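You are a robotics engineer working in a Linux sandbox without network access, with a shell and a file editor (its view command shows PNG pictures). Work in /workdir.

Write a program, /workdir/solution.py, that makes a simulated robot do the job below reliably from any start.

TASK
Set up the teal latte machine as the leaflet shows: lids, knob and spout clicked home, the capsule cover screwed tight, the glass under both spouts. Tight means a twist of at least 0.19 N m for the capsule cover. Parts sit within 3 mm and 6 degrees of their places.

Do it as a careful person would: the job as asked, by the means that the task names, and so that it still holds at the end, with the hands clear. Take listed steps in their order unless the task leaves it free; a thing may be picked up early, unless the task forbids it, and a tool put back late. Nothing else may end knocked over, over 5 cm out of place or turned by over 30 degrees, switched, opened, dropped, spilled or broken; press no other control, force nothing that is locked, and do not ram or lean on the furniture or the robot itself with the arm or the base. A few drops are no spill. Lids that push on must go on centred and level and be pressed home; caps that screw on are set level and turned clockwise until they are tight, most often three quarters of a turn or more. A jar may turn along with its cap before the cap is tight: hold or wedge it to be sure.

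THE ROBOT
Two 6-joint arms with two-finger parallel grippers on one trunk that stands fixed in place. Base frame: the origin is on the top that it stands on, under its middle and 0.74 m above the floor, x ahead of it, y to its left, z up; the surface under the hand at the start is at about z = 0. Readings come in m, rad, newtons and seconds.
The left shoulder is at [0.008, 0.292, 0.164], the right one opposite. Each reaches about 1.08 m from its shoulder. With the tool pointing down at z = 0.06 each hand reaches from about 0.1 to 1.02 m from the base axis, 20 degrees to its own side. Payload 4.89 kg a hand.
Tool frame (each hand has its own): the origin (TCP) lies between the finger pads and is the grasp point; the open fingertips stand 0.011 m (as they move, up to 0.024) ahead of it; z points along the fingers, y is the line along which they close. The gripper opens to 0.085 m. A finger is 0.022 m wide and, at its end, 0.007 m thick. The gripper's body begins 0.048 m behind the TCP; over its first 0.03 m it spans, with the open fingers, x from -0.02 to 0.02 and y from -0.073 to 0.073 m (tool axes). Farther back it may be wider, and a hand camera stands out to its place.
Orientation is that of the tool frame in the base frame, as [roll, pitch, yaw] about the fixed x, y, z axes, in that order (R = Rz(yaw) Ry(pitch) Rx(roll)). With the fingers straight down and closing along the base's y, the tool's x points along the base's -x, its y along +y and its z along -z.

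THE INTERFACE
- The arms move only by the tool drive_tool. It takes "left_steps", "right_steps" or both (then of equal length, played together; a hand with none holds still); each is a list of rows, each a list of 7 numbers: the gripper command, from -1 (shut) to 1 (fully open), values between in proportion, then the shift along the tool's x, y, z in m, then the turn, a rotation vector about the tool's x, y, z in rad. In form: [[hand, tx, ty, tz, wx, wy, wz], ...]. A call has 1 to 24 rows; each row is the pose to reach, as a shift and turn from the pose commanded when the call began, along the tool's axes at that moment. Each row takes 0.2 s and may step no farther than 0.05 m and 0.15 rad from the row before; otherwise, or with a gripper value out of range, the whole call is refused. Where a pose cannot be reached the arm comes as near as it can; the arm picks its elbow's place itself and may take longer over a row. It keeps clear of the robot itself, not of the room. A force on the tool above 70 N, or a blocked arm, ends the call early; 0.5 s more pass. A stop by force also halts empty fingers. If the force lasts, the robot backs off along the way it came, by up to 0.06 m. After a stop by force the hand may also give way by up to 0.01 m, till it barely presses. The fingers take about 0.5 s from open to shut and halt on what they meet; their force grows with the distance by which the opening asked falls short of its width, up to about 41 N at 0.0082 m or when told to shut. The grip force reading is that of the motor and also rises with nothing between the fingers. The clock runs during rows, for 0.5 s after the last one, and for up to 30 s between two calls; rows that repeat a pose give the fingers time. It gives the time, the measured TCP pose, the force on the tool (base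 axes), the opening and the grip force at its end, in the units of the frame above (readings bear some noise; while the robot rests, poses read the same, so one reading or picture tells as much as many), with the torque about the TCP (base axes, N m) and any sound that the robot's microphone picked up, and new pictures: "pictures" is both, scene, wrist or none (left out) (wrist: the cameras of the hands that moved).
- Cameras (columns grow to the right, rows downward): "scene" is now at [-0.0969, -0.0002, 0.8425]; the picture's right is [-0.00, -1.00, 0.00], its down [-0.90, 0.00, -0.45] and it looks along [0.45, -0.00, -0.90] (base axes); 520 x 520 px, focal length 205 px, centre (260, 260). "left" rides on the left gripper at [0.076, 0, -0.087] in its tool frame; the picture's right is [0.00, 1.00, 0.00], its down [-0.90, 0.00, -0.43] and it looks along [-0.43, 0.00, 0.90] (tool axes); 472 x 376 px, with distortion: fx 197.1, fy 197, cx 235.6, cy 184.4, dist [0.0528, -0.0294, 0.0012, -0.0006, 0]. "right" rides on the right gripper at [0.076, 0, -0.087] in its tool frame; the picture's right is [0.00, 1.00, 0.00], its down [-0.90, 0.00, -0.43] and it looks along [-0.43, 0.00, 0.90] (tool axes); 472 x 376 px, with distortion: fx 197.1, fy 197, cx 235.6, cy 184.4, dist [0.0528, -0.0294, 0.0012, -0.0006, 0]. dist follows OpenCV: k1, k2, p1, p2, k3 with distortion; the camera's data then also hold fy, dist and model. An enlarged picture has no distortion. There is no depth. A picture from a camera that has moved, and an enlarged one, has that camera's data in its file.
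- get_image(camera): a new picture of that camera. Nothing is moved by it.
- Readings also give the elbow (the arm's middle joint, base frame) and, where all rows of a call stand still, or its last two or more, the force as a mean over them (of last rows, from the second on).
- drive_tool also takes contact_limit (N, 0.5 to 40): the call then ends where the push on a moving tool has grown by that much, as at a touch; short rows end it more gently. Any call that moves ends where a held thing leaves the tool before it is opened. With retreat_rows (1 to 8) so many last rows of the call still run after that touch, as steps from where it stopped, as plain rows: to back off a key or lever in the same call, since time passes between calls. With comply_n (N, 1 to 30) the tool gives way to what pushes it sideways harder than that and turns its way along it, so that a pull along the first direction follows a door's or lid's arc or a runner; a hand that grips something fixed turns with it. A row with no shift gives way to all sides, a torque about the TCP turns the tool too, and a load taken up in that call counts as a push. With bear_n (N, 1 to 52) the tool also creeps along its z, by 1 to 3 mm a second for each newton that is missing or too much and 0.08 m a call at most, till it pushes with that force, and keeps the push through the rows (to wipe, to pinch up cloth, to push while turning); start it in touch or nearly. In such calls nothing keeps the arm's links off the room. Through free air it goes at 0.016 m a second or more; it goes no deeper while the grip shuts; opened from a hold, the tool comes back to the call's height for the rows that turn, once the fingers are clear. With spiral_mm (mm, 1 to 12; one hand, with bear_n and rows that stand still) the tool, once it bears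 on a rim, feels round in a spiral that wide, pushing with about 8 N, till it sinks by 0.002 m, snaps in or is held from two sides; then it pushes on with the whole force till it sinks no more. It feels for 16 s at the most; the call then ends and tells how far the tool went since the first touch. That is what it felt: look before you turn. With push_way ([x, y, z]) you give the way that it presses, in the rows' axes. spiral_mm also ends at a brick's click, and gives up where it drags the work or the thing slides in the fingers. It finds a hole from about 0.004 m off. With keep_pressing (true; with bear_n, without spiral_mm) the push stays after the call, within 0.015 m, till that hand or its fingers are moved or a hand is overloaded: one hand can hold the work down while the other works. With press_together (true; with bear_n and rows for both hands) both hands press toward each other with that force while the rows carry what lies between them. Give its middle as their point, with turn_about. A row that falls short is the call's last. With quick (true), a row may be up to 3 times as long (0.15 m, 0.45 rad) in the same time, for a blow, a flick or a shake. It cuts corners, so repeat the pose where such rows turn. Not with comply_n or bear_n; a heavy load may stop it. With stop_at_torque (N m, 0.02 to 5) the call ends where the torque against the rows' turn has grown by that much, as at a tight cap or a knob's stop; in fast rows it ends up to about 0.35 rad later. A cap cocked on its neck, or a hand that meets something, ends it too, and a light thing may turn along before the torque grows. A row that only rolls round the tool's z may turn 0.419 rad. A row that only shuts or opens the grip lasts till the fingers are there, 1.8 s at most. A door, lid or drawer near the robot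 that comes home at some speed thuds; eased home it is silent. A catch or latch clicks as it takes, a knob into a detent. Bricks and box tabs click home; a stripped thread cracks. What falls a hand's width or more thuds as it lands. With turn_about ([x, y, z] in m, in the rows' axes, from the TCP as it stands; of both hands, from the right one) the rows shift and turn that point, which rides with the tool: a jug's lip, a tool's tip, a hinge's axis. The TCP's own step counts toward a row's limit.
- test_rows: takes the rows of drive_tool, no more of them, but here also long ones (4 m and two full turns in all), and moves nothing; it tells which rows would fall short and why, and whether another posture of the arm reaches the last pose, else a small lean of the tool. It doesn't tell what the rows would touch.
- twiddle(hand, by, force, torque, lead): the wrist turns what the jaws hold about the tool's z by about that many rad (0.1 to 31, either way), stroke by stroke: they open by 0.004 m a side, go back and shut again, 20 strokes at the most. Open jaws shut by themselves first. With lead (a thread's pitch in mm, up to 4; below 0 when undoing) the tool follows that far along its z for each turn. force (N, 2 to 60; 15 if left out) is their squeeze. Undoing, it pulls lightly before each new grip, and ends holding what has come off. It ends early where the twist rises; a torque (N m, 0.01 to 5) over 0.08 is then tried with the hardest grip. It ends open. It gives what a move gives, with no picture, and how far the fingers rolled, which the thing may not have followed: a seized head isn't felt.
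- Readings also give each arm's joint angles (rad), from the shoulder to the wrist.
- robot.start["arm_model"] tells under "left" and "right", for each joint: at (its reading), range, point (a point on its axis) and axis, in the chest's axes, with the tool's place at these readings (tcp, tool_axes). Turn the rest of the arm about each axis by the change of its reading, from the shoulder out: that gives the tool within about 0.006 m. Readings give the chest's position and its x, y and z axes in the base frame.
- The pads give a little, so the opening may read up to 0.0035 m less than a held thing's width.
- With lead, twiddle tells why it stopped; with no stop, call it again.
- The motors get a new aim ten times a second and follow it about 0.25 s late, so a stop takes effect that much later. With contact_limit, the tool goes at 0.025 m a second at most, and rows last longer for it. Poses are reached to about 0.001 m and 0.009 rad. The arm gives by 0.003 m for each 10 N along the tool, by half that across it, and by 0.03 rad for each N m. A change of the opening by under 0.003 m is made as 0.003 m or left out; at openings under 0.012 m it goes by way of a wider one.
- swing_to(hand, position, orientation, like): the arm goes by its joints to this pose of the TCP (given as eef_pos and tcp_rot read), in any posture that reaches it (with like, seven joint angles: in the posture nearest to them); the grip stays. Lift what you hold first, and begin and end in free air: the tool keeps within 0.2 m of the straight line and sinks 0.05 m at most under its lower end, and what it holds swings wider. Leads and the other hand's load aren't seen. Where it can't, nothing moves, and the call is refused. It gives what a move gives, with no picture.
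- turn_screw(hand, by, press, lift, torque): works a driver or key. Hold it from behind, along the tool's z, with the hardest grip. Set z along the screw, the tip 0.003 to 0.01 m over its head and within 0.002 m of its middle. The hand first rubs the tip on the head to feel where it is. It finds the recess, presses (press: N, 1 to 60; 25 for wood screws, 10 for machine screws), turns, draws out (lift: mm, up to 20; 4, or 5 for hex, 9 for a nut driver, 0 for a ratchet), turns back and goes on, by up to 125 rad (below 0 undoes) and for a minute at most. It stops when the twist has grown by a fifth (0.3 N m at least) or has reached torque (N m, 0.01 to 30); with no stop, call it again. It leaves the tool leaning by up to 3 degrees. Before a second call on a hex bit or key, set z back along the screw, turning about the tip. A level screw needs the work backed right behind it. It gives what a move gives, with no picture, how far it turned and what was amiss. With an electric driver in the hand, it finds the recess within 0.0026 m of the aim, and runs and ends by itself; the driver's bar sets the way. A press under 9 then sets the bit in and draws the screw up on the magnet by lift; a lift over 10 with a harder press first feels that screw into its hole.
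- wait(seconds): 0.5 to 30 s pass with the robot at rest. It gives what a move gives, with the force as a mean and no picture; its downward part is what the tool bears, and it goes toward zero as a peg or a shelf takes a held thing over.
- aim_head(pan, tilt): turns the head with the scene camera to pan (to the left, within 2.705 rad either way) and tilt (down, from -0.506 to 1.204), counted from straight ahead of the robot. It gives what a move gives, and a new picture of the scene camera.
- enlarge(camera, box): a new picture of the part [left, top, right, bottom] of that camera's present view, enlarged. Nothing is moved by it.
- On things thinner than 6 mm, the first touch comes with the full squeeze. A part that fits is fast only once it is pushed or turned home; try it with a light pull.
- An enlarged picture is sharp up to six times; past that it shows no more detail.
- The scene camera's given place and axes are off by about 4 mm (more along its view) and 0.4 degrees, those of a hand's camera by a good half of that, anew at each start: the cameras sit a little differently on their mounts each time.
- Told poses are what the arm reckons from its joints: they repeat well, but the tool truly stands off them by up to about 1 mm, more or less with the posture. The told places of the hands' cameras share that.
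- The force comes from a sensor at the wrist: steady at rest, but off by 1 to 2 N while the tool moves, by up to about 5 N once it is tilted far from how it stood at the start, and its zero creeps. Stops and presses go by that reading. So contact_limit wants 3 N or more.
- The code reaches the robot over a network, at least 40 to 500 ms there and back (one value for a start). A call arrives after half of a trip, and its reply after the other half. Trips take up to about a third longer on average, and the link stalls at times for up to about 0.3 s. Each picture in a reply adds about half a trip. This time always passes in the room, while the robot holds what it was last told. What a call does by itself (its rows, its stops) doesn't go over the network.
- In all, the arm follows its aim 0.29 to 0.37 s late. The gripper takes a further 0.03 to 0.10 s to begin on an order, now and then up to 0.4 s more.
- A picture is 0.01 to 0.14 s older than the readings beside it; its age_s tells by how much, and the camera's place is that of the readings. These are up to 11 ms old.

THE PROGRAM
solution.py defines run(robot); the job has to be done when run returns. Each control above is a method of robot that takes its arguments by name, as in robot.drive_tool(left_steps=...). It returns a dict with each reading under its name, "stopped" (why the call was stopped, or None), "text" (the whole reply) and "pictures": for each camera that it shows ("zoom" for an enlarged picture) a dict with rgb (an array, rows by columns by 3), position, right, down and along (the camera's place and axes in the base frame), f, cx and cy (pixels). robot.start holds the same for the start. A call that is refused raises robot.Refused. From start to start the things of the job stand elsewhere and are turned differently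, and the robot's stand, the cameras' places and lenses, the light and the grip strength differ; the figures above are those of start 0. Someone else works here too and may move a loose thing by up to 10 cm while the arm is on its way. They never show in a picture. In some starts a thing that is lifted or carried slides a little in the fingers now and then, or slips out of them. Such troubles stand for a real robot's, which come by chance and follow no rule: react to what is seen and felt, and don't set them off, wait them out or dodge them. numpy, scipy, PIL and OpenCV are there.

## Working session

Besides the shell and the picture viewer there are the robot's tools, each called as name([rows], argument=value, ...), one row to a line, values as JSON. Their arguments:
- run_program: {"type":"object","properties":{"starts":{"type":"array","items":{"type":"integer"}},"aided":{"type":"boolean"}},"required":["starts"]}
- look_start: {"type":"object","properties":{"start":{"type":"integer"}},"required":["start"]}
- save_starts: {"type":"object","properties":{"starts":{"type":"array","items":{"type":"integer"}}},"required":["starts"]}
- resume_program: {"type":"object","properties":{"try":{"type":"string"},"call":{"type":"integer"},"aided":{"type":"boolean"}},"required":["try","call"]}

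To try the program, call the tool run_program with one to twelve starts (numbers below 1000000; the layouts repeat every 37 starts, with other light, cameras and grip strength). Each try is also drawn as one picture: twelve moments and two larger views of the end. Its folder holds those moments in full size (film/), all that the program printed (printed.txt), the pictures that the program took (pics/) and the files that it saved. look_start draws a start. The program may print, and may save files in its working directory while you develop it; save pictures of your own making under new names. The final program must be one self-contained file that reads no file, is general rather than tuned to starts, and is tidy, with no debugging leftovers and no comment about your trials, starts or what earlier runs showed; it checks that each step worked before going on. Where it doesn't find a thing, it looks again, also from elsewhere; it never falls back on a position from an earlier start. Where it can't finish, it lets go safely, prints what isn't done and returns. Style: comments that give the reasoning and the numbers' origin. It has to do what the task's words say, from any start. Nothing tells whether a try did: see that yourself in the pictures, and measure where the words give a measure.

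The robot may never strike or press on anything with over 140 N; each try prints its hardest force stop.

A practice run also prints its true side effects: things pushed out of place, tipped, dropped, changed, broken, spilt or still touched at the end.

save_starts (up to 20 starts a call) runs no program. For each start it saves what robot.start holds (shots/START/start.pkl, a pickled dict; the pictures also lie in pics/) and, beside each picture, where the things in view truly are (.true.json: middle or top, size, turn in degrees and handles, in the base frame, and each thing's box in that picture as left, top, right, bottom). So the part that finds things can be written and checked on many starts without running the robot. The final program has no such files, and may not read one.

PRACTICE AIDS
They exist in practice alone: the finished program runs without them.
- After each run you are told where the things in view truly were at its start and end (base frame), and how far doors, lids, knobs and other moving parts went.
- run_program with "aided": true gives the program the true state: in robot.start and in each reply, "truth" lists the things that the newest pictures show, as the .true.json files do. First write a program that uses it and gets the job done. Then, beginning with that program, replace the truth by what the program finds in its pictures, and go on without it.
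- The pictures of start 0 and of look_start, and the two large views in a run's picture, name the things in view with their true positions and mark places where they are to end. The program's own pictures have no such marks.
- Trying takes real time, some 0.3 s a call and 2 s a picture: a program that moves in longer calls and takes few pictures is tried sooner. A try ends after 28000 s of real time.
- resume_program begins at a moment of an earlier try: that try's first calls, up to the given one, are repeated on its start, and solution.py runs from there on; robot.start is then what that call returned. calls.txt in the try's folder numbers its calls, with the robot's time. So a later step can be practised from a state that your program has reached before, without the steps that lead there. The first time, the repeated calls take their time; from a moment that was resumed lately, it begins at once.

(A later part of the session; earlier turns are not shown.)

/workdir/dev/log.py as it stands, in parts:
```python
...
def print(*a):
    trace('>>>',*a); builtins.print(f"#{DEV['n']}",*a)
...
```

View /workdir/pics/m.png

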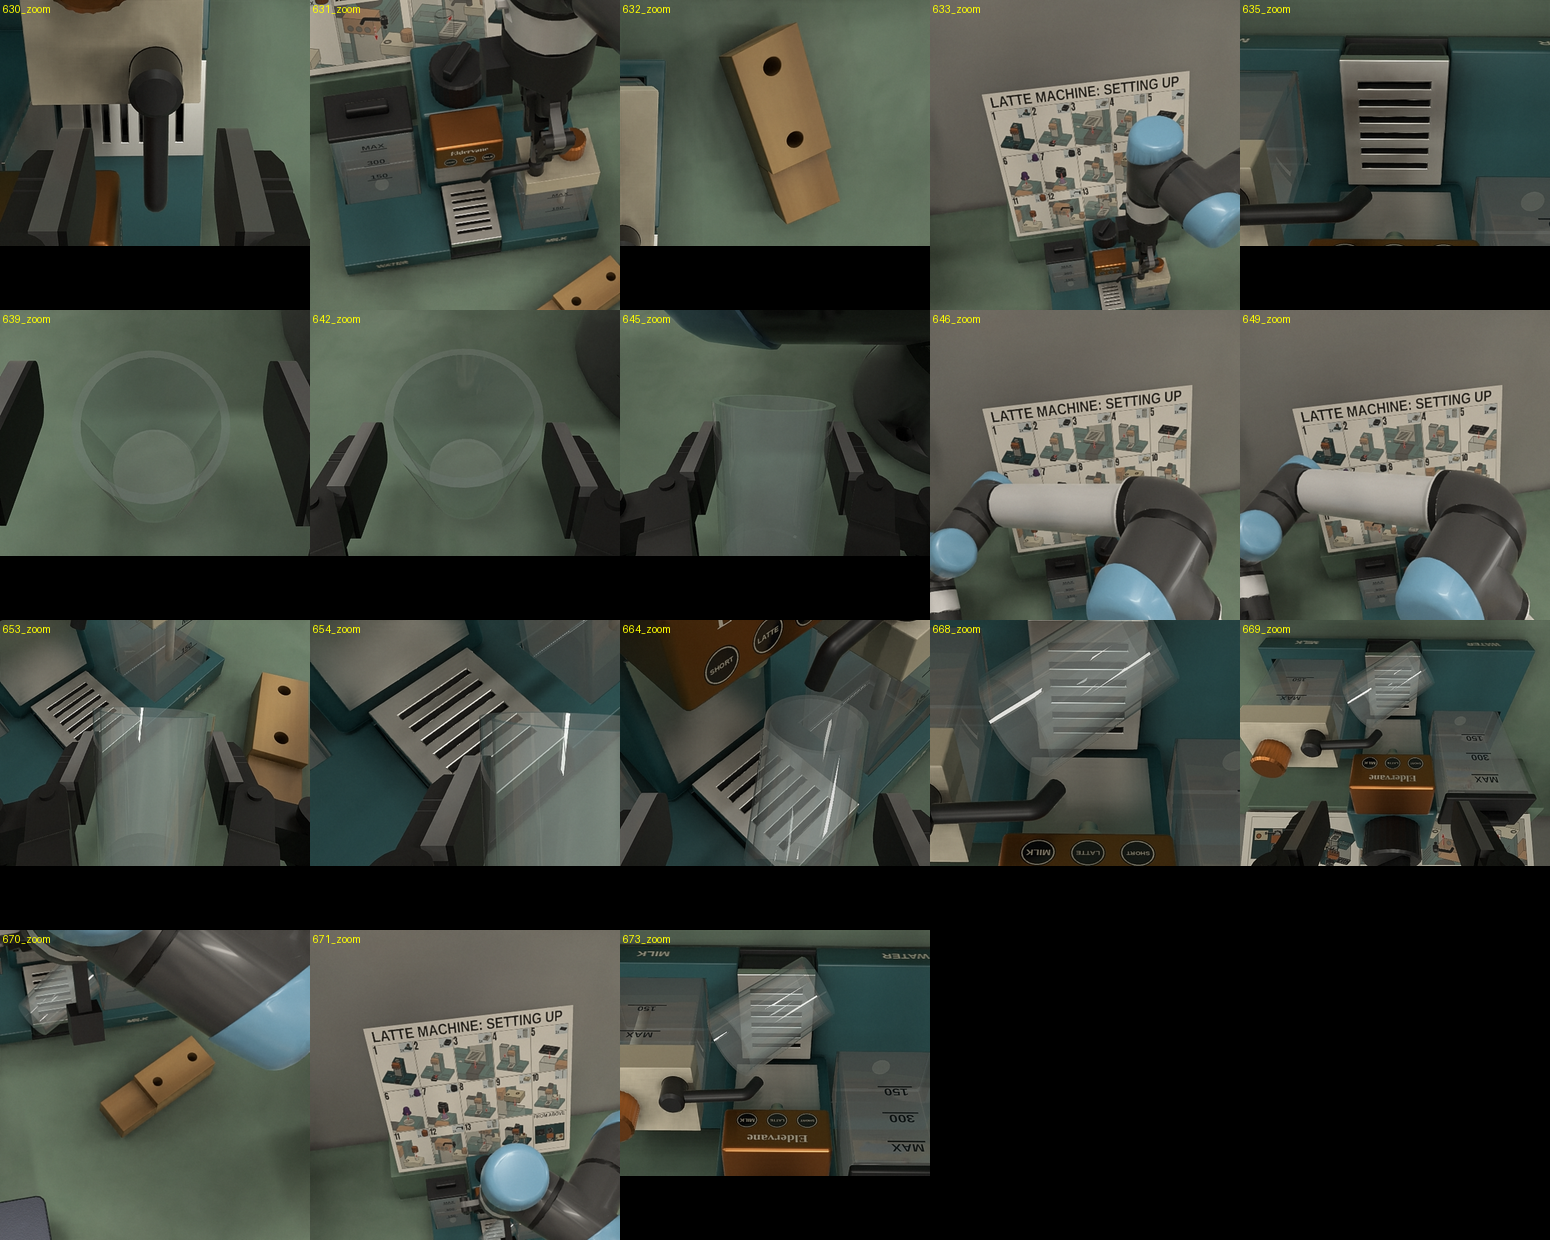

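```bash
cd /workdir && cp solution.py data/solution_043.py && cat > solution.py <<'EOF'
import pickle
import numpy as np
def run(robot):
    keep = [dict(robot.start)]
    print(robot.start['text'])
    def tell(r):
        print([{k: t.get(k) for k in ('centre', 'tilt', 'yaw')} for t in r.get('truth') or [] if 'glass' in t['name']], r.get('right_eef_pos'), r.get('right_gripper_width'), r.get('right_finger_force'), r.get('right_contact_force'), r.get('right_moment'))
    tell(robot.start)
    r = robot.get_image(camera='right'); tell(r)
    from scipy.spatial.transform import Rotation
    R = Rotation.from_euler('xyz', robot.start['right_tcp_rot']).as_matrix()
    for k in range(7):
        up = R.T @ (0, 0, .008)
        r = robot.drive_tool(right_steps=[[.0425 / .0425 - 1, *map(float, up), 0, 0, 0]] * 2, pictures='wrist'); tell(r)
    pickle.dump(keep, open('state.pkl', 'wb'))
EOF
cat src/d_view.py
```

```text
# ----------------------------------------------------- pictures and fitting

# What an edge counts that is out of sight: about as much as one that meets something by chance.
UNSEEN = .25
CHANCE = np.random.default_rng(0)


class View:
    """An enlarged picture, which has no distortion, with its camera.

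    'told' is the camera's pose as the robot reckons it; 'mount' (shared by all views of
    that camera) holds the correction for how it really sits. What may hide an edge is listed in
    'places' (the things, as far as they are known), in 'screens' (the hands, as shape and
    pose) and in 'balls' (the arms, as x, y, z and radius).
    """

    def __init__(self, picture, told, mount, places, screens, balls):
        self.rgb, self.size = picture['rgb'], np.array(picture['rgb'].shape[1::-1])
        self.f, self.centre = picture['f'], np.array([picture['cx'], picture['cy']]) - .5
        self.told, self.mount, self.places, self.screens, self.balls = told, mount, places, screens, balls
        self._slopes = {}

    @property
    def pose(self):
        return self.told @ nudge(self.mount)

    def shrunk(self, factor):
        cx, cy = (self.centre + .5) * factor
        rgb = cv2.resize(self.rgb, None, fx=factor, fy=factor, interpolation=cv2.INTER_AREA)
        return View(dict(rgb=rgb, f=self.f * factor, cx=cx, cy=cy),
                    self.told, self.mount, self.places, self.screens, self.balls)

    def pixels(self, in_camera):
        return in_camera[..., :2] / np.maximum(in_camera[..., 2:], 1e-3) * self.f + self.centre

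    def project(self, points):
        return self.pixels(apply(inv(self.pose), points))

    def inside(self, pixels, border=3):
        return ((pixels > border) & (pixels < self.size - 1 - border)).all(-1)

    def tints(self, blur, black):
        """Log brightness, log(red / green) and log(blue / green): alike in light and in shade.

        'black' is added first, to keep the grain of dark places down.
        """
        light = cv2.GaussianBlur(np.log(self.rgb.astype(np.float32) + black), (0, 0), blur)
        return np.dstack([light.mean(2), light[..., ::2] - light[..., 1:2]])

    def slopes(self, blur):
        """The tints' gradients at this blur, along x and then along y, each in units of its own grain."""
        if blur not in self._slopes:
            image = self.tints(blur, 25)
            gx, gy = cv2.Sobel(image, -1, 1, 0), cv2.Sobel(image, -1, 0, 1)
            grain = np.percentile(np.hypot(gx[::3, ::3], gy[::3, ::3]), 35, axis=(0, 1))
            grain = np.float32(math.sqrt(3) * np.maximum(grain, np.array([.012, .004, .004]) / blur))
            self._slopes[blur] = np.dstack([gx / grain, gy / grain])
        return self._slopes[blur]

    def crests(self):
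        """For each of eight directions, how firm an edge across it lies within a pixel or two."""
        gx, gy = np.dsplit(self.slopes(1.2), 2)
        xx, xy, yy = (gx * gx).sum(2), (gx * gy).sum(2), (gy * gy).sum(2)
        out = np.zeros((8, *xx.shape), np.float32)
        for k in range(8):
            c, s = math.cos(k * math.pi / 8), math.sin(k * math.pi / 8)
            strength = np.sqrt(np.maximum(3 * (c * c * xx + 2 * c * s * xy + s * s * yy) - 2 * (xx + yy), 0))
            crest = firmness(strength) * (strength > .92 * cv2.dilate(strength, None))
            out[k] = cv2.blur(cv2.dilate(crest, None), (3, 3))
        out[:, [0, -1]] = out[:, :, [0, -1]] = UNSEEN
        return out

    def roughly_met(self, in_camera, normals, weight):
        """The share of these edge samples that lie on a crest, for each row of their points in the camera's frame."""
        column, row = np.clip(np.rint(self.pixels(np.float32(in_camera))), 0, self.size - 1).astype(int).T
        direction = np.rint(np.arctan2(normals[:, 1], normals[:, 0]) * 8 / math.pi).astype(int) % 8
        return weight @ self.crests[direction[:, None], row, column] / weight.sum()

    def response(self, pixels, normals, tone, blur, averaged):
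        """How strong an edge across these normals is at these pixels (rows by columns).

        Some edges are averaged over five places along them, which halves the grain.
        """
        steps = [averaged * normals[..., ::-1] * (k, -k) for k in (-6, -3, 0, 3, 6)]
        g = sum(cv2.remap(self.slopes(blur), (pixels + step).astype(np.float32), None, cv2.INTER_LINEAR)
                for step in steps) * np.where(averaged, .4, .2)
        nx, ny = normals[..., :1], normals[..., 1:]
        across = g[..., :3] * nx + g[..., 3:] * ny
        along = g[..., 3:] * nx - g[..., :3] * ny
        strength = np.sqrt(np.maximum((across ** 2 - 2 * along ** 2).sum(-1), 0))
        return np.where(tone * across.sum(-1) < 0, 0, strength)

    def hidden(self, in_camera, own=None):
        """Which of these points of the camera's frame lie behind something other than their own shape."""
        pose = self.pose
        middles, rays = apply(inv(pose), self.balls[:, :3]), unit(in_camera)
        along = rays @ middles.T
        hidden = ((along > 0) & (along < np.linalg.norm(in_camera, axis=1)[:, None])
                  & ((middles ** 2).sum(1) - along ** 2 < self.balls[:, 3] ** 2)).any(1)
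        for screen, place in self.screens + [(thing.shape, place) for thing, place in self.places.items()]:
            if screen.solids and screen.solids is not getattr(own, 'solids', None) and not hidden.all():
                there = inv(place) @ pose
                hidden[~hidden] = screen.hides(apply(there, in_camera[~hidden]), there[:3, 3], 1.2 * MM)
        return hidden

    def facing(self, shape, seen):
        """The samples of a shape that face the camera; their points in its frame, normals in the picture, weights.

        'seen' is the shape's pose in the camera's frame.
        """
        s = shape.samples[shape.shown(inv(seen)[:3, 3])]
        points = apply(seen, s[:, :3])
        step = self.pixels(apply(seen, s[:, :3] + 1e-4 * s[:, 3:6])) - self.pixels(points)
        # An edge that runs towards the camera is foreshortened, and counts for less.
        share = np.minimum(np.linalg.norm(step, axis=1) * np.abs(points[:, 2]) / self.f / 1e-4, 1)
        # So do marks on a face that is seen at a grazing angle, since they crowd together.
        squarely = np.abs((unit(points) @ seen[:3, :3] * s[:, 6:9]).sum(1))
        share *= np.where((s[:, 6:9] == s[:, 9:12]).all(1), np.minimum(squarely / .3, 1), 1)
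        keep = share > .25
        return s[keep], points[keep], unit(step[keep])[:, ::-1] * (1, -1), (share * s[:, 14])[keep]

    def edges(self, shape, seen):
        """Those of the facing samples that show in the picture; their pixels, normals, depths and weights."""
        s, points, normals, weight = self.facing(shape, seen)
        pixels = self.pixels(points)
        keep = self.inside(pixels) & (points[:, 2] > .03)
        keep[keep] = ~self.hidden(points[keep], shape)
        return s[keep], pixels[keep], normals[keep], points[keep, 2], weight[keep]


def firmness(strength):
    """0 for grain, towards 1 for any true edge: strong edges must not outvote faint ones."""
    return strength ** 2 / (strength ** 2 + 9)


def match(view, shape, seen, reach):
    """Pair each edge sample with the likeliest edge of the picture within reach (m) of it."""
    s, pixels, normals, depth, weight = view.edges(shape, seen)
    if len(s) < 4:
        return None
    scale = view.f / np.median(depth)
    span = max(2.5, reach * scale)
    offsets = np.linspace(-span, span, 2 * min(30, int(2 * span)) + 1)
    probe = pixels[:, None] + normals[:, None] * offsets[:, None]
    # The edges of clear things are always faint. Others are averaged where they run straight for 24 pixels.
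    averaged = shape.clear | (s[:, 15] * scale > 24)
    strength = view.response(probe, normals[:, None], s[:, 13:14], 1.2 if span < 12 else 2., averaged[:, None, None])
    left, middle, right = strength[:, :-2], strength[:, 1:-1], strength[:, 2:]
    merit = ((middle >= left) & (middle > right)) * firmness(middle) * middle ** .25
    merit = merit * np.exp(-(offsets[1:-1] / span) ** 2 * 1.5)
    row, best = np.arange(len(s)), merit.argmax(1)
    a, b, c = left[row, best], middle[row, best], right[row, best]
    peak = np.clip((a - c) / np.minimum(2 * (a - 2 * b + c), -1e-6), -.5, .5)
    offset = offsets[best + 1] + peak * (offsets[1] - offsets[0])
    return dict(points=s[:, :3], normals=normals, found=pixels + normals * offset[:, None],
                metres=depth / view.f, full=weight, weight=weight * firmness(b) * (merit[row, best] > 0))


def fit(terms, spread, reaches, start=0.):
    """Move the parameters from their start till the shapes' edges lie on those of the pictures.

    terms: (view, shape, function from the parameters to the shape's pose in the camera's frame).
    spread: how large each parameter is expected to be. reaches: the shrinking search width, in mm.
    Gives the parameters and the share of the edges that were met.
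    """
    x = np.zeros(len(spread)) + start
    for reach in reaches:
        pairs = [(view, seen, match(view, shape, seen(x), reach * MM)) for view, shape, seen in terms]
        pairs = [pair for pair in pairs if pair[2]]
        if not pairs:
            return x, 0.

        def gaps(x):
            return np.concatenate([((view.pixels(apply(seen(x), m['points'])) - m['found'])
                                    * m['normals']).sum(1) * m['metres'] for view, seen, m in pairs])

        weight, full, metres = (np.concatenate([m[key] for _, _, m in pairs])
                                for key in ('weight', 'full', 'metres'))
        gap = gaps(x)
        slope = np.array([(gaps(x + step) - gap) / 1e-3 for step in np.diag(spread * 1e-3)]).T
        # Neighbouring samples err together, hence the generous 0.6 mm for each.
        noise = np.maximum(.6 * MM, metres)
        here, change = x / spread, np.zeros(len(x))
        for _ in range(6):
            width = np.maximum(reach * .3 * MM, .6 * metres)
            w = weight / (1 + ((gap + slope @ change) / width) ** 2) ** 2 / noise ** 2
            normal = slope.T @ (slope * w[:, None]) + np.eye(len(x))
            change = -np.linalg.solve(normal, slope.T @ (w * gap) + here)
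        x = x + change * spread
    met = np.exp(-(gaps(x) / np.maximum(.7 * MM, 1.3 * metres)) ** 2)
    return x, float((weight * met).sum() / full.sum())


def refit(view, shape, pose, spread, reaches=(5, 3, 2, 1.2, .8, .8), about=None):
    """A shape's pose by this view, and the share of its edges that it shows there.

    The spread counts in the shape's own frame, or in the frame 'about'.
    """
    about = pose if about is None else about
    seen, rest = inv(view.pose) @ about, inv(about) @ pose
    x, met = fit([(view, shape, lambda x: seen @ nudge(x) @ rest)], spread, reaches)
    return about @ nudge(x) @ rest, met


def visible(view, shape, pose):
    """The share of a shape's edges, of those that face the camera, that nothing hides or cuts off."""
    seen = inv(view.pose) @ pose
    return len(view.edges(shape, seen)[0]) / max(1, len(view.facing(shape, seen)[0]))


def hunt(view, shape, pose, spread, about):
    """The few shifts and turns, of thousands within this spread, that bring most of a shape's edges together."""
    s, _, normals, depth, weight = view.edges(shape, inv(view.pose) @ pose)
    if len(s) < 8:
        return []
    some = np.s_[::1 + len(s) // 100]
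    points, seen = apply(inv(about) @ pose, s[some, :3]), inv(view.pose) @ about
    best = np.zeros((1, 6))
    # Each round scatters less widely round the best of the last, and looks at a finer picture (pixels to the mm).
    for scatter, fineness, kept in ((1, .7, 24), (.3, 1, 14), (.12, 1.6, 6)):
        coarse = view.shrunk(min(1., fineness / MM * np.median(depth) / view.f))
        tries = np.vstack([best, *(best[:, None] + CHANCE.normal(0, scatter, (len(best), 4000 // len(best), 6)))])
        steps = tries * spread
        moved = points @ Rotation.from_rotvec(-steps[:, 3:]).as_matrix() + steps[:, None, :3]
        merits = coarse.roughly_met(apply(seen, moved), normals[some], weight[some]) - .003 * (tries ** 2).sum(1)
        chosen = []
        for _ in range(kept):
            chosen.append(merits.argmax())
            merits[((moved[:, ::5] - moved[chosen[-1], ::5]) ** 2).sum(2).mean(1) < (2 * MM) ** 2] = -1
        best = tries[chosen]
    return best * spread


def seek(view, shape, pose, spreads, about, doubt=.04):
    """A shape's pose by a sharp view, and the share of its edges met.

    It is expected within the first spread of this pose, but may lie anywhere within the second. A plain fit
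    would then settle on a neighbouring edge, such as the grid's next slot or a shadow's rim. A far pose
    has to beat the near one by the share 'doubt'.
    """
    def shown(there):
        return view.edges(shape, inv(view.pose) @ there)[4].sum() + 1

    def worth(found, met):
        """Nothing is gained by hiding edges, and of two fits that are alike the nearer is the likelier."""
        stray = np.linalg.norm(apply(found, shape.hull) - apply(pose, shape.hull), axis=1).mean()
        return UNSEEN + (met - UNSEEN) * min(1., shown(found) / shown(pose)) - 5 * stray

    near, far = spreads
    plain = refit(view, shape, pose, near, (2.5, 1.5, 1, .8, .8), about)
    rivals = [refit(view, shape, there @ inv(about) @ pose, np.maximum(near, far / 3), (1.5, 1, .8, .8), there)
              for there in (about @ nudge(x) for x in hunt(view, shape, pose, far, about))]
    return max([plain] + rivals, key=lambda result: worth(*result) + doubt * (result is plain))
```

```bash
cd /workdir && cat src/e_find.py
```

```text
# ---------------------------------------------------------- finding things

# The job's share of the bench, in cells of 1 cm.
CELLS = np.array([(x, y, 0) for x in np.arange(-.03, .7, .01) for y in np.arange(-.54, .63, .01)])
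# Hues as log(red / green) and log(blue / green), less those of the bench's top in the same
# picture. That takes out the light and the camera's colour cast.
HUES = [('bench', 0, 0), ('clear', .03, .06), ('grey', .15, .12), ('cream', .19, .02), ('teal', -.3, .15),
        ('teal', -.1, .16), ('brown', .36, -.23), ('brown', .58, -.45), ('purple', .6, .85)]
# A shape that lies right has 0.6 to 0.9 of its edges met, one that lies wrong less than half.
SEEN = .5
# The merit of a right guess is 0.5 to 0.8; a wrong one gets near that only on another thing, which that then claims.
FOUND = .45
# How far a first guess may be off: shift (m) and turn (rad) in level axes, the camera's own errors included.
GUESSED = np.array([5, 5, 1.5, .3, .3, 4]) * MM_DEG
# The same, as a rule and at the worst, by a camera whose mount is known: on the bench, and stuck in a hole or a seat.
ON_BENCH = np.array([[4, 4, .7, .15, .15, 3], [6, 6, .3, 0, 0, 5]]) * MM_DEG
STUCK = np.array([[3, 3, .7, 1.5, 1.5, 3], [3, 3, .7, 2.5, 2.5, 5]]) * MM_DEG
# Leaning on something, by a guess that is made in steps of 12 degrees.
HEAPED = np.array([[3, 3, 3, 3, 3, 3], [4, 4, 5, 6, 6, 4]]) * MM_DEG
# Just let go in its seat. Between the pads, with y from one to the other; a round head may also roll there.
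LET_GO = np.array([[2, 2, 1.5, 1.5, 1.5, 2], [4, 4, 3, 4, 4, 4]]) * MM_DEG
IN_HAND = np.array([[.4, .6, .5, .4, .3, .5], [4, .6, 5, .6, 5, .6]]) * MM_DEG
BY_ITS_HEAD = np.array([[.4, .6, .5, .4, .3, .5], [4, .6, 5, 2, 3, 4]]) * MM_DEG
# Closing in on a seat: the whole machine, and then the host with its play.
AS_A_WHOLE = np.array([1.5, 1.5, .7, .15, .15, .7]) * MM_DEG
WITH_PLAY = np.array([[1, 1, .4, .1, .1, .7], [2, 2, .5, .2, .2, 1.2]]) * MM_DEG
# The grid after a jolt: in its tray, or with one side 6 mm up on the tray's rim.
JOLTED = np.array([[2, 2, 1.5, 2.5, 2.5, 2], [5, 5, 3, 5, 5, 6]]) * MM_DEG


def without(places, *things):
    return {thing: pose for thing, pose in places.items() if thing not in things}


def at(image, pixels):
    return image[np.rint(pixels[:, 1]).astype(int), np.rint(pixels[:, 0]).astype(int)]


class Search:
    """One view, made ready for trying a thing at many places: its hues, and its edges where nothing known shows."""

    def __init__(self, view):
        # The tolerances below, which count in pixels, suit at most 0.9 of them to the millimetre.
        sight = np.r_[(view.size / 2 - view.centre) / view.f, 1]
        scale = view.f * max(-sight @ view.pose[2, :3], .3) / view.pose[2, 3]
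        self.view = view = view.shrunk(min(1., 900 / scale))
        self.cells = CELLS[clearance(CELLS + 3 * MM * UP, without(view.places, BENCH)) > 8 * MM]
        self.open = self.unexplained()
        hues = view.tints(1.2, 8)[..., 1:]
        bare = at(hues, self.showing(0)[1])
        bare = bare[::1 + len(bare) // 400]
        # The bench's top has one hue all over, so that is the commonest.
        alike = np.linalg.norm(bare[:, None] - bare, axis=2) < .03
        bench = np.median(bare[alike[alike.sum(1).argmax()]], 0) if len(bare) else 0
        self.hue = self.open * np.argmin([((hues - bench - np.float32(hue[1:])) ** 2).sum(2) for hue in HUES], 0)
        view.crests[:, ~self.open] = UNSEEN

    def unexplained(self):
        """The pixels that show neither the robot nor a thing that is known."""
        view = self.view
        columns, rows = view.size // 4
        grid = (np.dstack(np.meshgrid(range(columns), range(rows))).reshape(-1, 2) + .5) * view.size / (columns, rows)
        rays = np.c_[(grid - view.centre) / view.f, np.ones(len(grid))]
        depths = view.pose[2, 3] / np.maximum(-rays @ view.pose[2, :3], .2)
        free = np.uint8(~view.hidden(rays * depths[:, None])).reshape(rows, columns)
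        free = cv2.resize(free, tuple(view.size), interpolation=cv2.INTER_NEAREST) > 0
        free[[0, -1]] = free[:, [0, -1]] = False
        return free

    def showing(self, height):
        """The points at this height over the free cells that show in the view, with their pixels and depths."""
        points = self.cells + height * UP
        in_camera = apply(inv(self.view.pose), points)
        pixels = self.view.pixels(in_camera)
        keep = self.view.inside(pixels) & (in_camera[:, 2] > .05)
        keep[keep] = at(self.open, pixels[keep])
        return points[keep], pixels[keep], in_camera[keep, 2]

    def blobs(self, colours, height, radius, fill):
        """The points at this height where a patch of about this radius has these colours, the likeliest first.

        A thin thing fills only so much of the patch.
        """
        points, pixels, depths = self.showing(height)
        sums = cv2.integral(np.uint8(np.isin(self.hue, [k for k, hue in enumerate(HUES) if hue[0] in colours])))

        def share(reach):
            half = np.maximum(reach * self.view.f / depths, 1.5)[:, None]
            low, high = (np.clip(np.rint(pixels + side * half), 0, self.view.size) for side in (-1, 1))
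            a, b, c, d = (at(sums, np.c_[x[:, 0], y[:, 1]]) for x in (low, high) for y in (low, high))
            return (a - b - c + d) / (high - low).prod(1)

        # A wall has the colour all round, a part only in the middle.
        merits = share(.45 * radius) + share(.8 * radius) - 1.5 * share(2 * radius)
        for _ in range(6):
            if merits.max(initial=0) < .3 * fill:
                return
            best = points[merits.argmax()]
            yield best
            merits[np.linalg.norm(points - best, axis=1) < max(.8 * radius, .025)] = 0

    def guesses(self, thing, rest, yaws, spot=None, reach=.02):
        """(share of its edges that are roughly met, pose) for a thing that rests in this way, the best first.

        It is tried within reach of this spot, or else of wherever its colours show.
        """
        hull = apply(rest, thing.shape.hull)
        middle = (hull.min(0) + hull.max(0)) / 2
        radius = np.hypot(*(hull - middle)[:, :2].T).max()
        fill = min(1., .8 * cv2.contourArea(cv2.convexHull(np.float32(hull[:, :2] / radius))))
        step, reach = max(2.5 * MM, radius / 40, reach / 18), max(reach, .5 * radius)
        steps = np.arange(-reach, reach + MM, step)
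        camera, out = inv(self.view.pose), []
        offsets = np.array([(x, y, 0) for x in steps for y in steps])
        # The capsule's underside is of grey foil.
        colours = thing.colours + ('grey',) * (thing is CAPSULE and fallen(rest))
        for blob in self.blobs(colours, middle[2], radius, fill) if spot is None else [spot]:
            best = 0, None
            for yaw in np.arange(yaws[0], yaws[1] + 1e-3, min(2.2 * step / radius, 20 * DEG)):
                pose = standing(*blob[:2], yaw) @ shift(-middle[0], -middle[1]) @ rest
                _, points, normals, weight = self.view.facing(thing.shape, camera @ pose)
                some = np.s_[::1 + len(points) // 80]
                shifted = points[some] + offsets[:, None] @ camera[:3, :3].T
                met = self.view.roughly_met(shifted, normals[some], weight[some])
                best = max(best, (met.max(), shift(*offsets[met.argmax()]) @ pose), key=lambda guess: guess[0])
            out.append(best)
        return sorted(out, key=lambda guess: -guess[0])


def middle_of(thing, pose):
    """A level frame in the middle of a thing."""
    return shift(*apply(pose, thing.shape.hull).mean(0))


def kept_level(thing, pose, found):
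    """The pose, slid and turned over what it stands on as far as it was found to be."""
    before, after = middle_of(thing, pose), middle_of(thing, found)
    return standing(*after[:2, 3], yaw_of(found @ inv(pose)), before[2, 3]) @ inv(before) @ pose


def judge(views, thing, pose):
    """A thing's pose by the best of these views, the share of its edges that they meet, and how much they show.

    The last is 1 for each sharp view of the whole thing.
    """
    shares = np.array([visible(view, thing.shape, pose) for view in views])
    # A view is sharp with 0.8 pixels to the millimetre, or with 40 across the thing.
    scales = np.array([view.f / norm(view.pose[:3, 3] - pose[:3, 3]) for view in views])
    weights = shares ** 2 * np.minimum(1, scales * max(1 / 800, thing.radius / 60))
    best = [k for k in np.argsort(-weights)[:3] if shares[k] > .4]
    if not best:
        return pose, 0., 0.
    reaches = max(7, 60 * thing.radius), 5, 3, 2, 1.2
    fits = [refit(views[k], thing.shape, pose, GUESSED, reaches, middle_of(thing, pose)) for k in best]
    met = np.average([met for _, met in fits], weights=weights[best])
    return kept_level(thing, pose, fits[0][0]), met, weights[best].sum()


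def merit(met, shown):
    """The share of a thing's edges that are met, drawn towards chance where little of it shows."""
    return (met * shown + UNSEEN * .2) / (shown + .2)


def candidates(rests, views):
    """(merit, thing, pose) for all that looks like a thing in one of its rests, the best first."""
    guesses, judged = [], []
    for search in map(Search, views):
        for thing, rest, yaws in rests:
            guesses += [(rough, thing, pose) for rough, pose in search.guesses(thing, rest, yaws)[:3] if rough > .3]
    for _, thing, pose in sorted(guesses, key=lambda guess: -guess[0]):
        if not any(other is thing and alike(thing, pose, found) for _, other, found in judged):
            found, met, shown = judge(views, thing, pose)
            judged.append((merit(met, shown), thing, found))
    return sorted(judged, key=lambda candidate: -candidate[0])


def find_leaflet(view, pose):
    """The leaflet's pose by a view of the scene camera; this pose, if it doesn't show."""
    view.places = without(view.places, LEAFLET, ROOM)
    fits = [(pose, SEEN), judge([view], LEAFLET, pose)]
    # Its panels repeat every 84 mm and have a printed frame: a fit that lies on those meets up to 0.9 of the edges.
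    if fits[1][1] < .93:
        guesses = [pose] + [guess for *_, guess in candidates([(LEAFLET, *LEAFLET.rests[0])], [view])[:2]]
        fits += [judge([view], LEAFLET, guess @ shift(.084 * step, back))
                 for guess in guesses for step in range(-2, 3) for back in (-.015, 0, .015)]
    return max(fits, key=lambda result: result[1] - .3 * norm(result[0][:3, 3] - pose[:3, 3]))[0]


def locate(view, thing, pose):
    """A thing's pose by a sharp view, from a guess up to 12 mm off, and the share of its edges met."""
    if not lies_flat(thing, pose):
        return seek(view, thing.shape, pose, STUCK, middle_of(thing, pose))
    found, met = seek(view, thing.shape, pose, ON_BENCH, middle_of(thing, pose))
    return kept_level(thing, pose, found), met


def identify(view, rests, hunch):
    """(merit, thing, pose) for the thing, in one of its rests, that best explains a sharp view of a hunch's place."""
    def fitted(guesses):
        fits = [(thing, *locate(view, thing, pose)) for thing, pose in guesses]
        return [(merit(met, visible(view, thing.shape, pose) ** 2), thing, pose, met)
                for thing, pose, met in fits if vacant(thing, pose, view.places)]

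    def evidence(rival):
        """The edges that are met beyond what a wrong attitude meets. Most things that fall stay upright."""
        _, thing, pose, met = rival
        return view.edges(thing.shape, inv(view.pose) @ pose)[4].sum() * (met - .35) * (1 if fallen(pose) else 1.15)

    search, spot = Search(view), middle_of(*hunch)[:3, 3]
    guesses = sorted(((rough, thing, pose) for thing, rest, yaws in rests
                      for rough, pose in search.guesses(thing, rest, yaws, spot)), key=lambda guess: -guess[0])
    rivals = fitted([hunch] + [guess[1:] for guess in guesses[:5]])
    _, best, *_ = max(rivals, key=lambda rival: rival[0], default=(0, None))
    # The share of edges that are met would favour an attitude that shows nothing but an outline.
    rivals += fitted([(thing, pose) for _, thing, pose in guesses[5:] if thing is best])
    worth, thing, pose = max((rival for rival in rivals if rival[1] is best), key=evidence, default=(0, *hunch))[:3]
    return worth, thing, floor_first(view, thing, pose) if thing in (TANK, CONTAINER) else pose


def heaps(part):
    """The rests of a part that lies on the machine's base, 28 mm up, or that leans on something."""
    for rest, _ in part.rests + part.falls:
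        yield raised(rest, .028)
        for lean, axis in itertools.product((12, -12, 24, -24, 36, -36), np.eye(3)[:2]):
            pose = turn(*axis * lean * DEG) @ rest
            yield raised(pose, -part.shape.heights(pose)[0])


def rummage(views, part, hunch):
    """(merit, pose) for a fallen part within 60 mm of this pose, even if something holds it off the bench.

    With so many attitudes to choose from, one picture always offers a wrong one that fits. Several have to agree.
    """
    def gap(pose):
        return clearance(apply(pose, part.shape.samples[::4, :3]), without(views[0].places, BENCH)).min()

    def agreed(pose, ray):
        about = middle_of(part, pose)
        terms = [(view, part.shape, lambda x, seen=inv(view.pose) @ about: seen @ nudge(x) @ inv(about) @ pose)
                 for view in views]
        # How far off it lies along its first line of sight is the least certain.
        x, met = max((fit(terms, HEAPED[1], (6, 4, 3, 2, 1.2, .8, .8), np.r_[ray * depth, 0, 0, 0])
                      for depth in (-.012, 0, .012)), key=lambda result: result[1])
        pose = about @ nudge(x) @ inv(about) @ pose
        return merit(met, sum(visible(view, part.shape, pose) ** 2 for view in views) / 2), pose

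    found = [agreed(hunch, UP)]
    for view in views[:2]:
        bare = copy.copy(view)
        bare.places = {}
        search, spot = Search(bare), middle_of(part, hunch)[:3, 3]
        guesses = [guess for rest in heaps(part) for guess in search.guesses(part, rest, (0, 2 * math.pi), spot, .06)]
        touching = [guess for guess in guesses if abs(gap(guess[1])) < .011]
        for _, pose in sorted(touching, key=lambda guess: -guess[0])[:6]:
            pose, _ = seek(view, part.shape, pose, HEAPED, middle_of(part, pose), 0)
            found.append(agreed(pose, unit(pose[:3, 3] - view.pose[:3, 3])))
    possible = [(worth, pose) for worth, pose in found if gap(pose) > -6 * MM and part.shape.heights(pose)[0] > -4 * MM]
    worth, pose = max(possible, key=lambda result: result[0] - .05 * fallen(result[1]), default=(0, hunch))
    return worth, floor_first(views[0], part, pose) if part in (TANK, CONTAINER) else pose


def floor_first(view, vessel, pose):
    """A vessel's pose, turned end for end if it lies and its floor shows at the other end.

    Both ends have the same outline, but the floor darkens the last 4 mm of the upper wall, by 2 to 20 %.
    Seen aslant, that band is up to 7 mm wide.
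    """
    up, half = np.rint(pose[2, :2]), vessel.shape.blocks[0][1][:2]
    wall = [[(*(up + side * up[::-1]) * half, z) for side in np.linspace(-.7, .7, 40)] for z in np.arange(2.5, 9) * MM]

    def band(pose):
        pixels = np.float32(view.project(apply(pose, wall)))
        light = cv2.remap(view.tints(.8, 8), pixels, None, cv2.INTER_LINEAR)[..., 0]
        return np.median(light[2:] - light[:-2], axis=1).max()

    other = pose @ shift(z=vessel.height) @ turn(*up * math.pi)
    return other if norm(up) == 1 and band(other) > band(pose) + .015 else pose


def alike(thing, a, b):
    step = inv(a) @ b
    return norm(step[:3, 3]) < 5 * MM and lean_of(step) < .2 and abs(wrap(yaw_of(step), thing.period or 1e-9)) < .1


def on_bench(thing, pose):
    return thing.shape.heights(pose)[0] < 3.5 * MM


def lies_flat(thing, pose):
    """Whether a thing rests on the bench alone, in one of its own attitudes."""
    return on_bench(thing, pose) and any(norm(pose[2, :3] - rest[2, :3]) < .06 for rest, _ in thing.rests + thing.falls)


def fallen(pose):
    return lean_of(pose) > 45 * DEG


def vacant(thing, pose, places):
    """Whether none of these things stands on the bench where this one would."""
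    if ROOM in places and thing in PARTS:
        # The riser's place is known only to 10 mm.
        riser = blocks_of({ROOM: places[ROOM]})[0]
        if block_gaps(middle_of(thing, pose)[:3, 3], *riser) < -10 * MM:
            return False
    points = np.vstack([thing.shape.hull, [frame[:3, 3] for frame, _ in thing.shape.blocks]])
    others = {other: there for other, there in without(places, BENCH, ROOM).items() if on_bench(other, there)}
    # A thin thing can't reach deep into another one, so those are compared by their footprints.
    own, *prints = [cv2.convexHull(np.float32(apply(there, other.shape.hull)[:, :2] / MM))
                    for other, there in [(thing, pose), *without(others, MACHINE, MAST).items()]]
    shared = any(cv2.intersectConvexConvex(own, other)[0] > .4 * min(map(cv2.contourArea, (own, other)))
                 for other in prints)
    return not on_bench(thing, pose) or not shared and clearance(apply(pose, points), others).min() > -3 * MM
```

resume_program(try="043_start31", call=592, aided=true)

```text
start 31: the program ran to its end; ended at 1061 s after 8 calls; force stops 0; side effects: lm glass is still touched; picture: runs/044_start31/film.png
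truly, at the start (base frame, m): teal latte machine middle [0.359, -0.071, 0.092], turned -90.0 degrees; small drip tray middle [0.174, 0.032, 0.012], turned -89.0 degrees; drip grid middle [0.081, 0.122, 0.007], turned 176.0 degrees; tall water tank middle [0.457, 0.232, 0.07], turned -104.0 degrees; short milk container middle [0.372, -0.285, 0.048], turned -100.0 degrees; suction tube middle [0.211, -0.21, 0.069], turned -64.0 degrees; latte glass middle [0.146, 0.27, 0.038], turned -114.0 degrees; water tank lid middle [0.26, 0.263, 0.013], turned 175.0 degrees; capsule cover middle [0.087, -0.128, 0.023], turned -32.0 degrees; frothing lid middle [0.338, -0.429, 0.015], turned 84.0 degrees; froth knob middle [0.285, -0.293, 0.011], turned -96.0 degrees; milk spout middle [0.178, -0.145, 0.038], turned -64.0 degrees; leaflet middle [0.573, -0.081, 0.233], turned -90.0 degrees; letter d middle [0.393, -0.546, 0.038], turned -90.0 degrees; letter e middle [0.393, -0.592, 0.038], turned -90.0 degrees
truly, at the end (base frame, m): teal latte machine middle [0.359, -0.071, 0.092], turned -90.0 degrees; tall water tank middle [0.379, 0.019, 0.082], turned -90.0 degrees; short milk container middle [0.314, -0.165, 0.06], turned 90.0 degrees; latte glass middle [0.167, 0.268, 0.101], turned -108.0 degrees; water tank lid middle [0.379, 0.019, 0.159], turned -90.0 degrees; capsule cover middle [0.384, -0.074, 0.198], turned 142.0 degrees; leaflet middle [0.573, -0.081, 0.233], turned -90.0 degrees
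time: 1053.0
left_eef_pos: [0.4438, 0.2861, 0.3809]
left_tcp_rot: [3.142, 0.001, 3.142]
left_contact_force: [-0.8, -0.2, 0.7]
left_mean force: [-0.73, -0.12, 0.75]
left_moment: [0.02, -0.09, 0.01]
left_gripper_width: 0.0692
left_finger_force: 0.0
left_joint angles: [0.0, -0.251, 0.0, 1.702, 1.452, 1.571, 0.0]
left_elbow: [-0.0463, 0.413, 0.576]
right_eef_pos: [0.1631, 0.2702, 0.0618]
right_tcp_rot: [-3.135, -1.047, -3.131]
right_contact_force: [2.2, 1.8, 1.2]
right_mean force: [2.15, 1.69, 0.71]
right_moment: [-0.1, 0.06, 0.16]
right_gripper_width: 0.0528
right_finger_force: 33.8
right_joint angles: [0.97, 0.888, 0.0, 1.155, 1.255, 0.787, 0.616]
right_elbow: [0.2401, -0.1441, 0.4321]
right joints allow a turn about the tool's z of: [2.443, -3.665]
chest position: [-0.0001, -0.0001, 0.164]
chest axes: [[1.0, 0.0, 0.0], [0.0, 1.0, 0.0], [0.0, 0.0, 1.0]]
head pan, tilt: [-0.164, 1.129]
[{'centre': [0.146, 0.27, 0.038], 'tilt': 0, 'yaw': -114.0}] [0.1631, 0.2702, 0.0618] 0.0528 33.8 [2.2, 1.8, 1.2] [-0.1, 0.06, 0.16]
[{'centre': [0.146, 0.27, 0.038], 'tilt': 0, 'yaw': -114.0}] None None None None None
[{'centre': [0.145, 0.27, 0.045], 'tilt': 0, 'yaw': -114.0}] [0.1628, 0.2701, 0.0691] 0.0528 34.3 [2.0, 1.5, -1.4] [-0.11, 0.12, 0.16]
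[{'centre': [0.145, 0.27, 0.054], 'tilt': 0, 'yaw': -114.0}] [0.1626, 0.2697, 0.0778] 0.0528 33.7 [1.7, 0.9, -1.3] [-0.07, 0.08, 0.09]
[{'centre': [0.145, 0.27, 0.062], 'tilt': 0, 'yaw': -114.0}] [0.1629, 0.2702, 0.0852] 0.0528 34.7 [1.9, 1.8, -1.3] [-0.13, 0.1, 0.2]
[{'centre': [0.15, 0.269, 0.068], 'tilt': 8, 'yaw': -114.0}] [0.164, 0.2696, 0.0911] 0.0528 34.1 [5.6, 2.0, -8.6] [-0.21, -0.15, 0.21]
[{'centre': [0.158, 0.268, 0.078], 'tilt': 24, 'yaw': -113.0}] [0.1648, 0.2693, 0.0996] 0.0532 33.7 [6.5, 0.9, -7.9] [-0.15, -0.09, 0.15]
[{'centre': [0.163, 0.268, 0.089], 'tilt': 39, 'yaw': -111.0}] [0.1637, 0.2692, 0.107] 0.0532 34.6 [6.5, -1.1, -7.0] [-0.21, -0.11, 0.32]
[{'centre': [0.167, 0.268, 0.101], 'tilt': 52, 'yaw': -108.0}] [0.1633, 0.2694, 0.115] 0.0528 34.4 [5.1, 0.7, -9.1] [-0.21, -0.13, 0.14]
```

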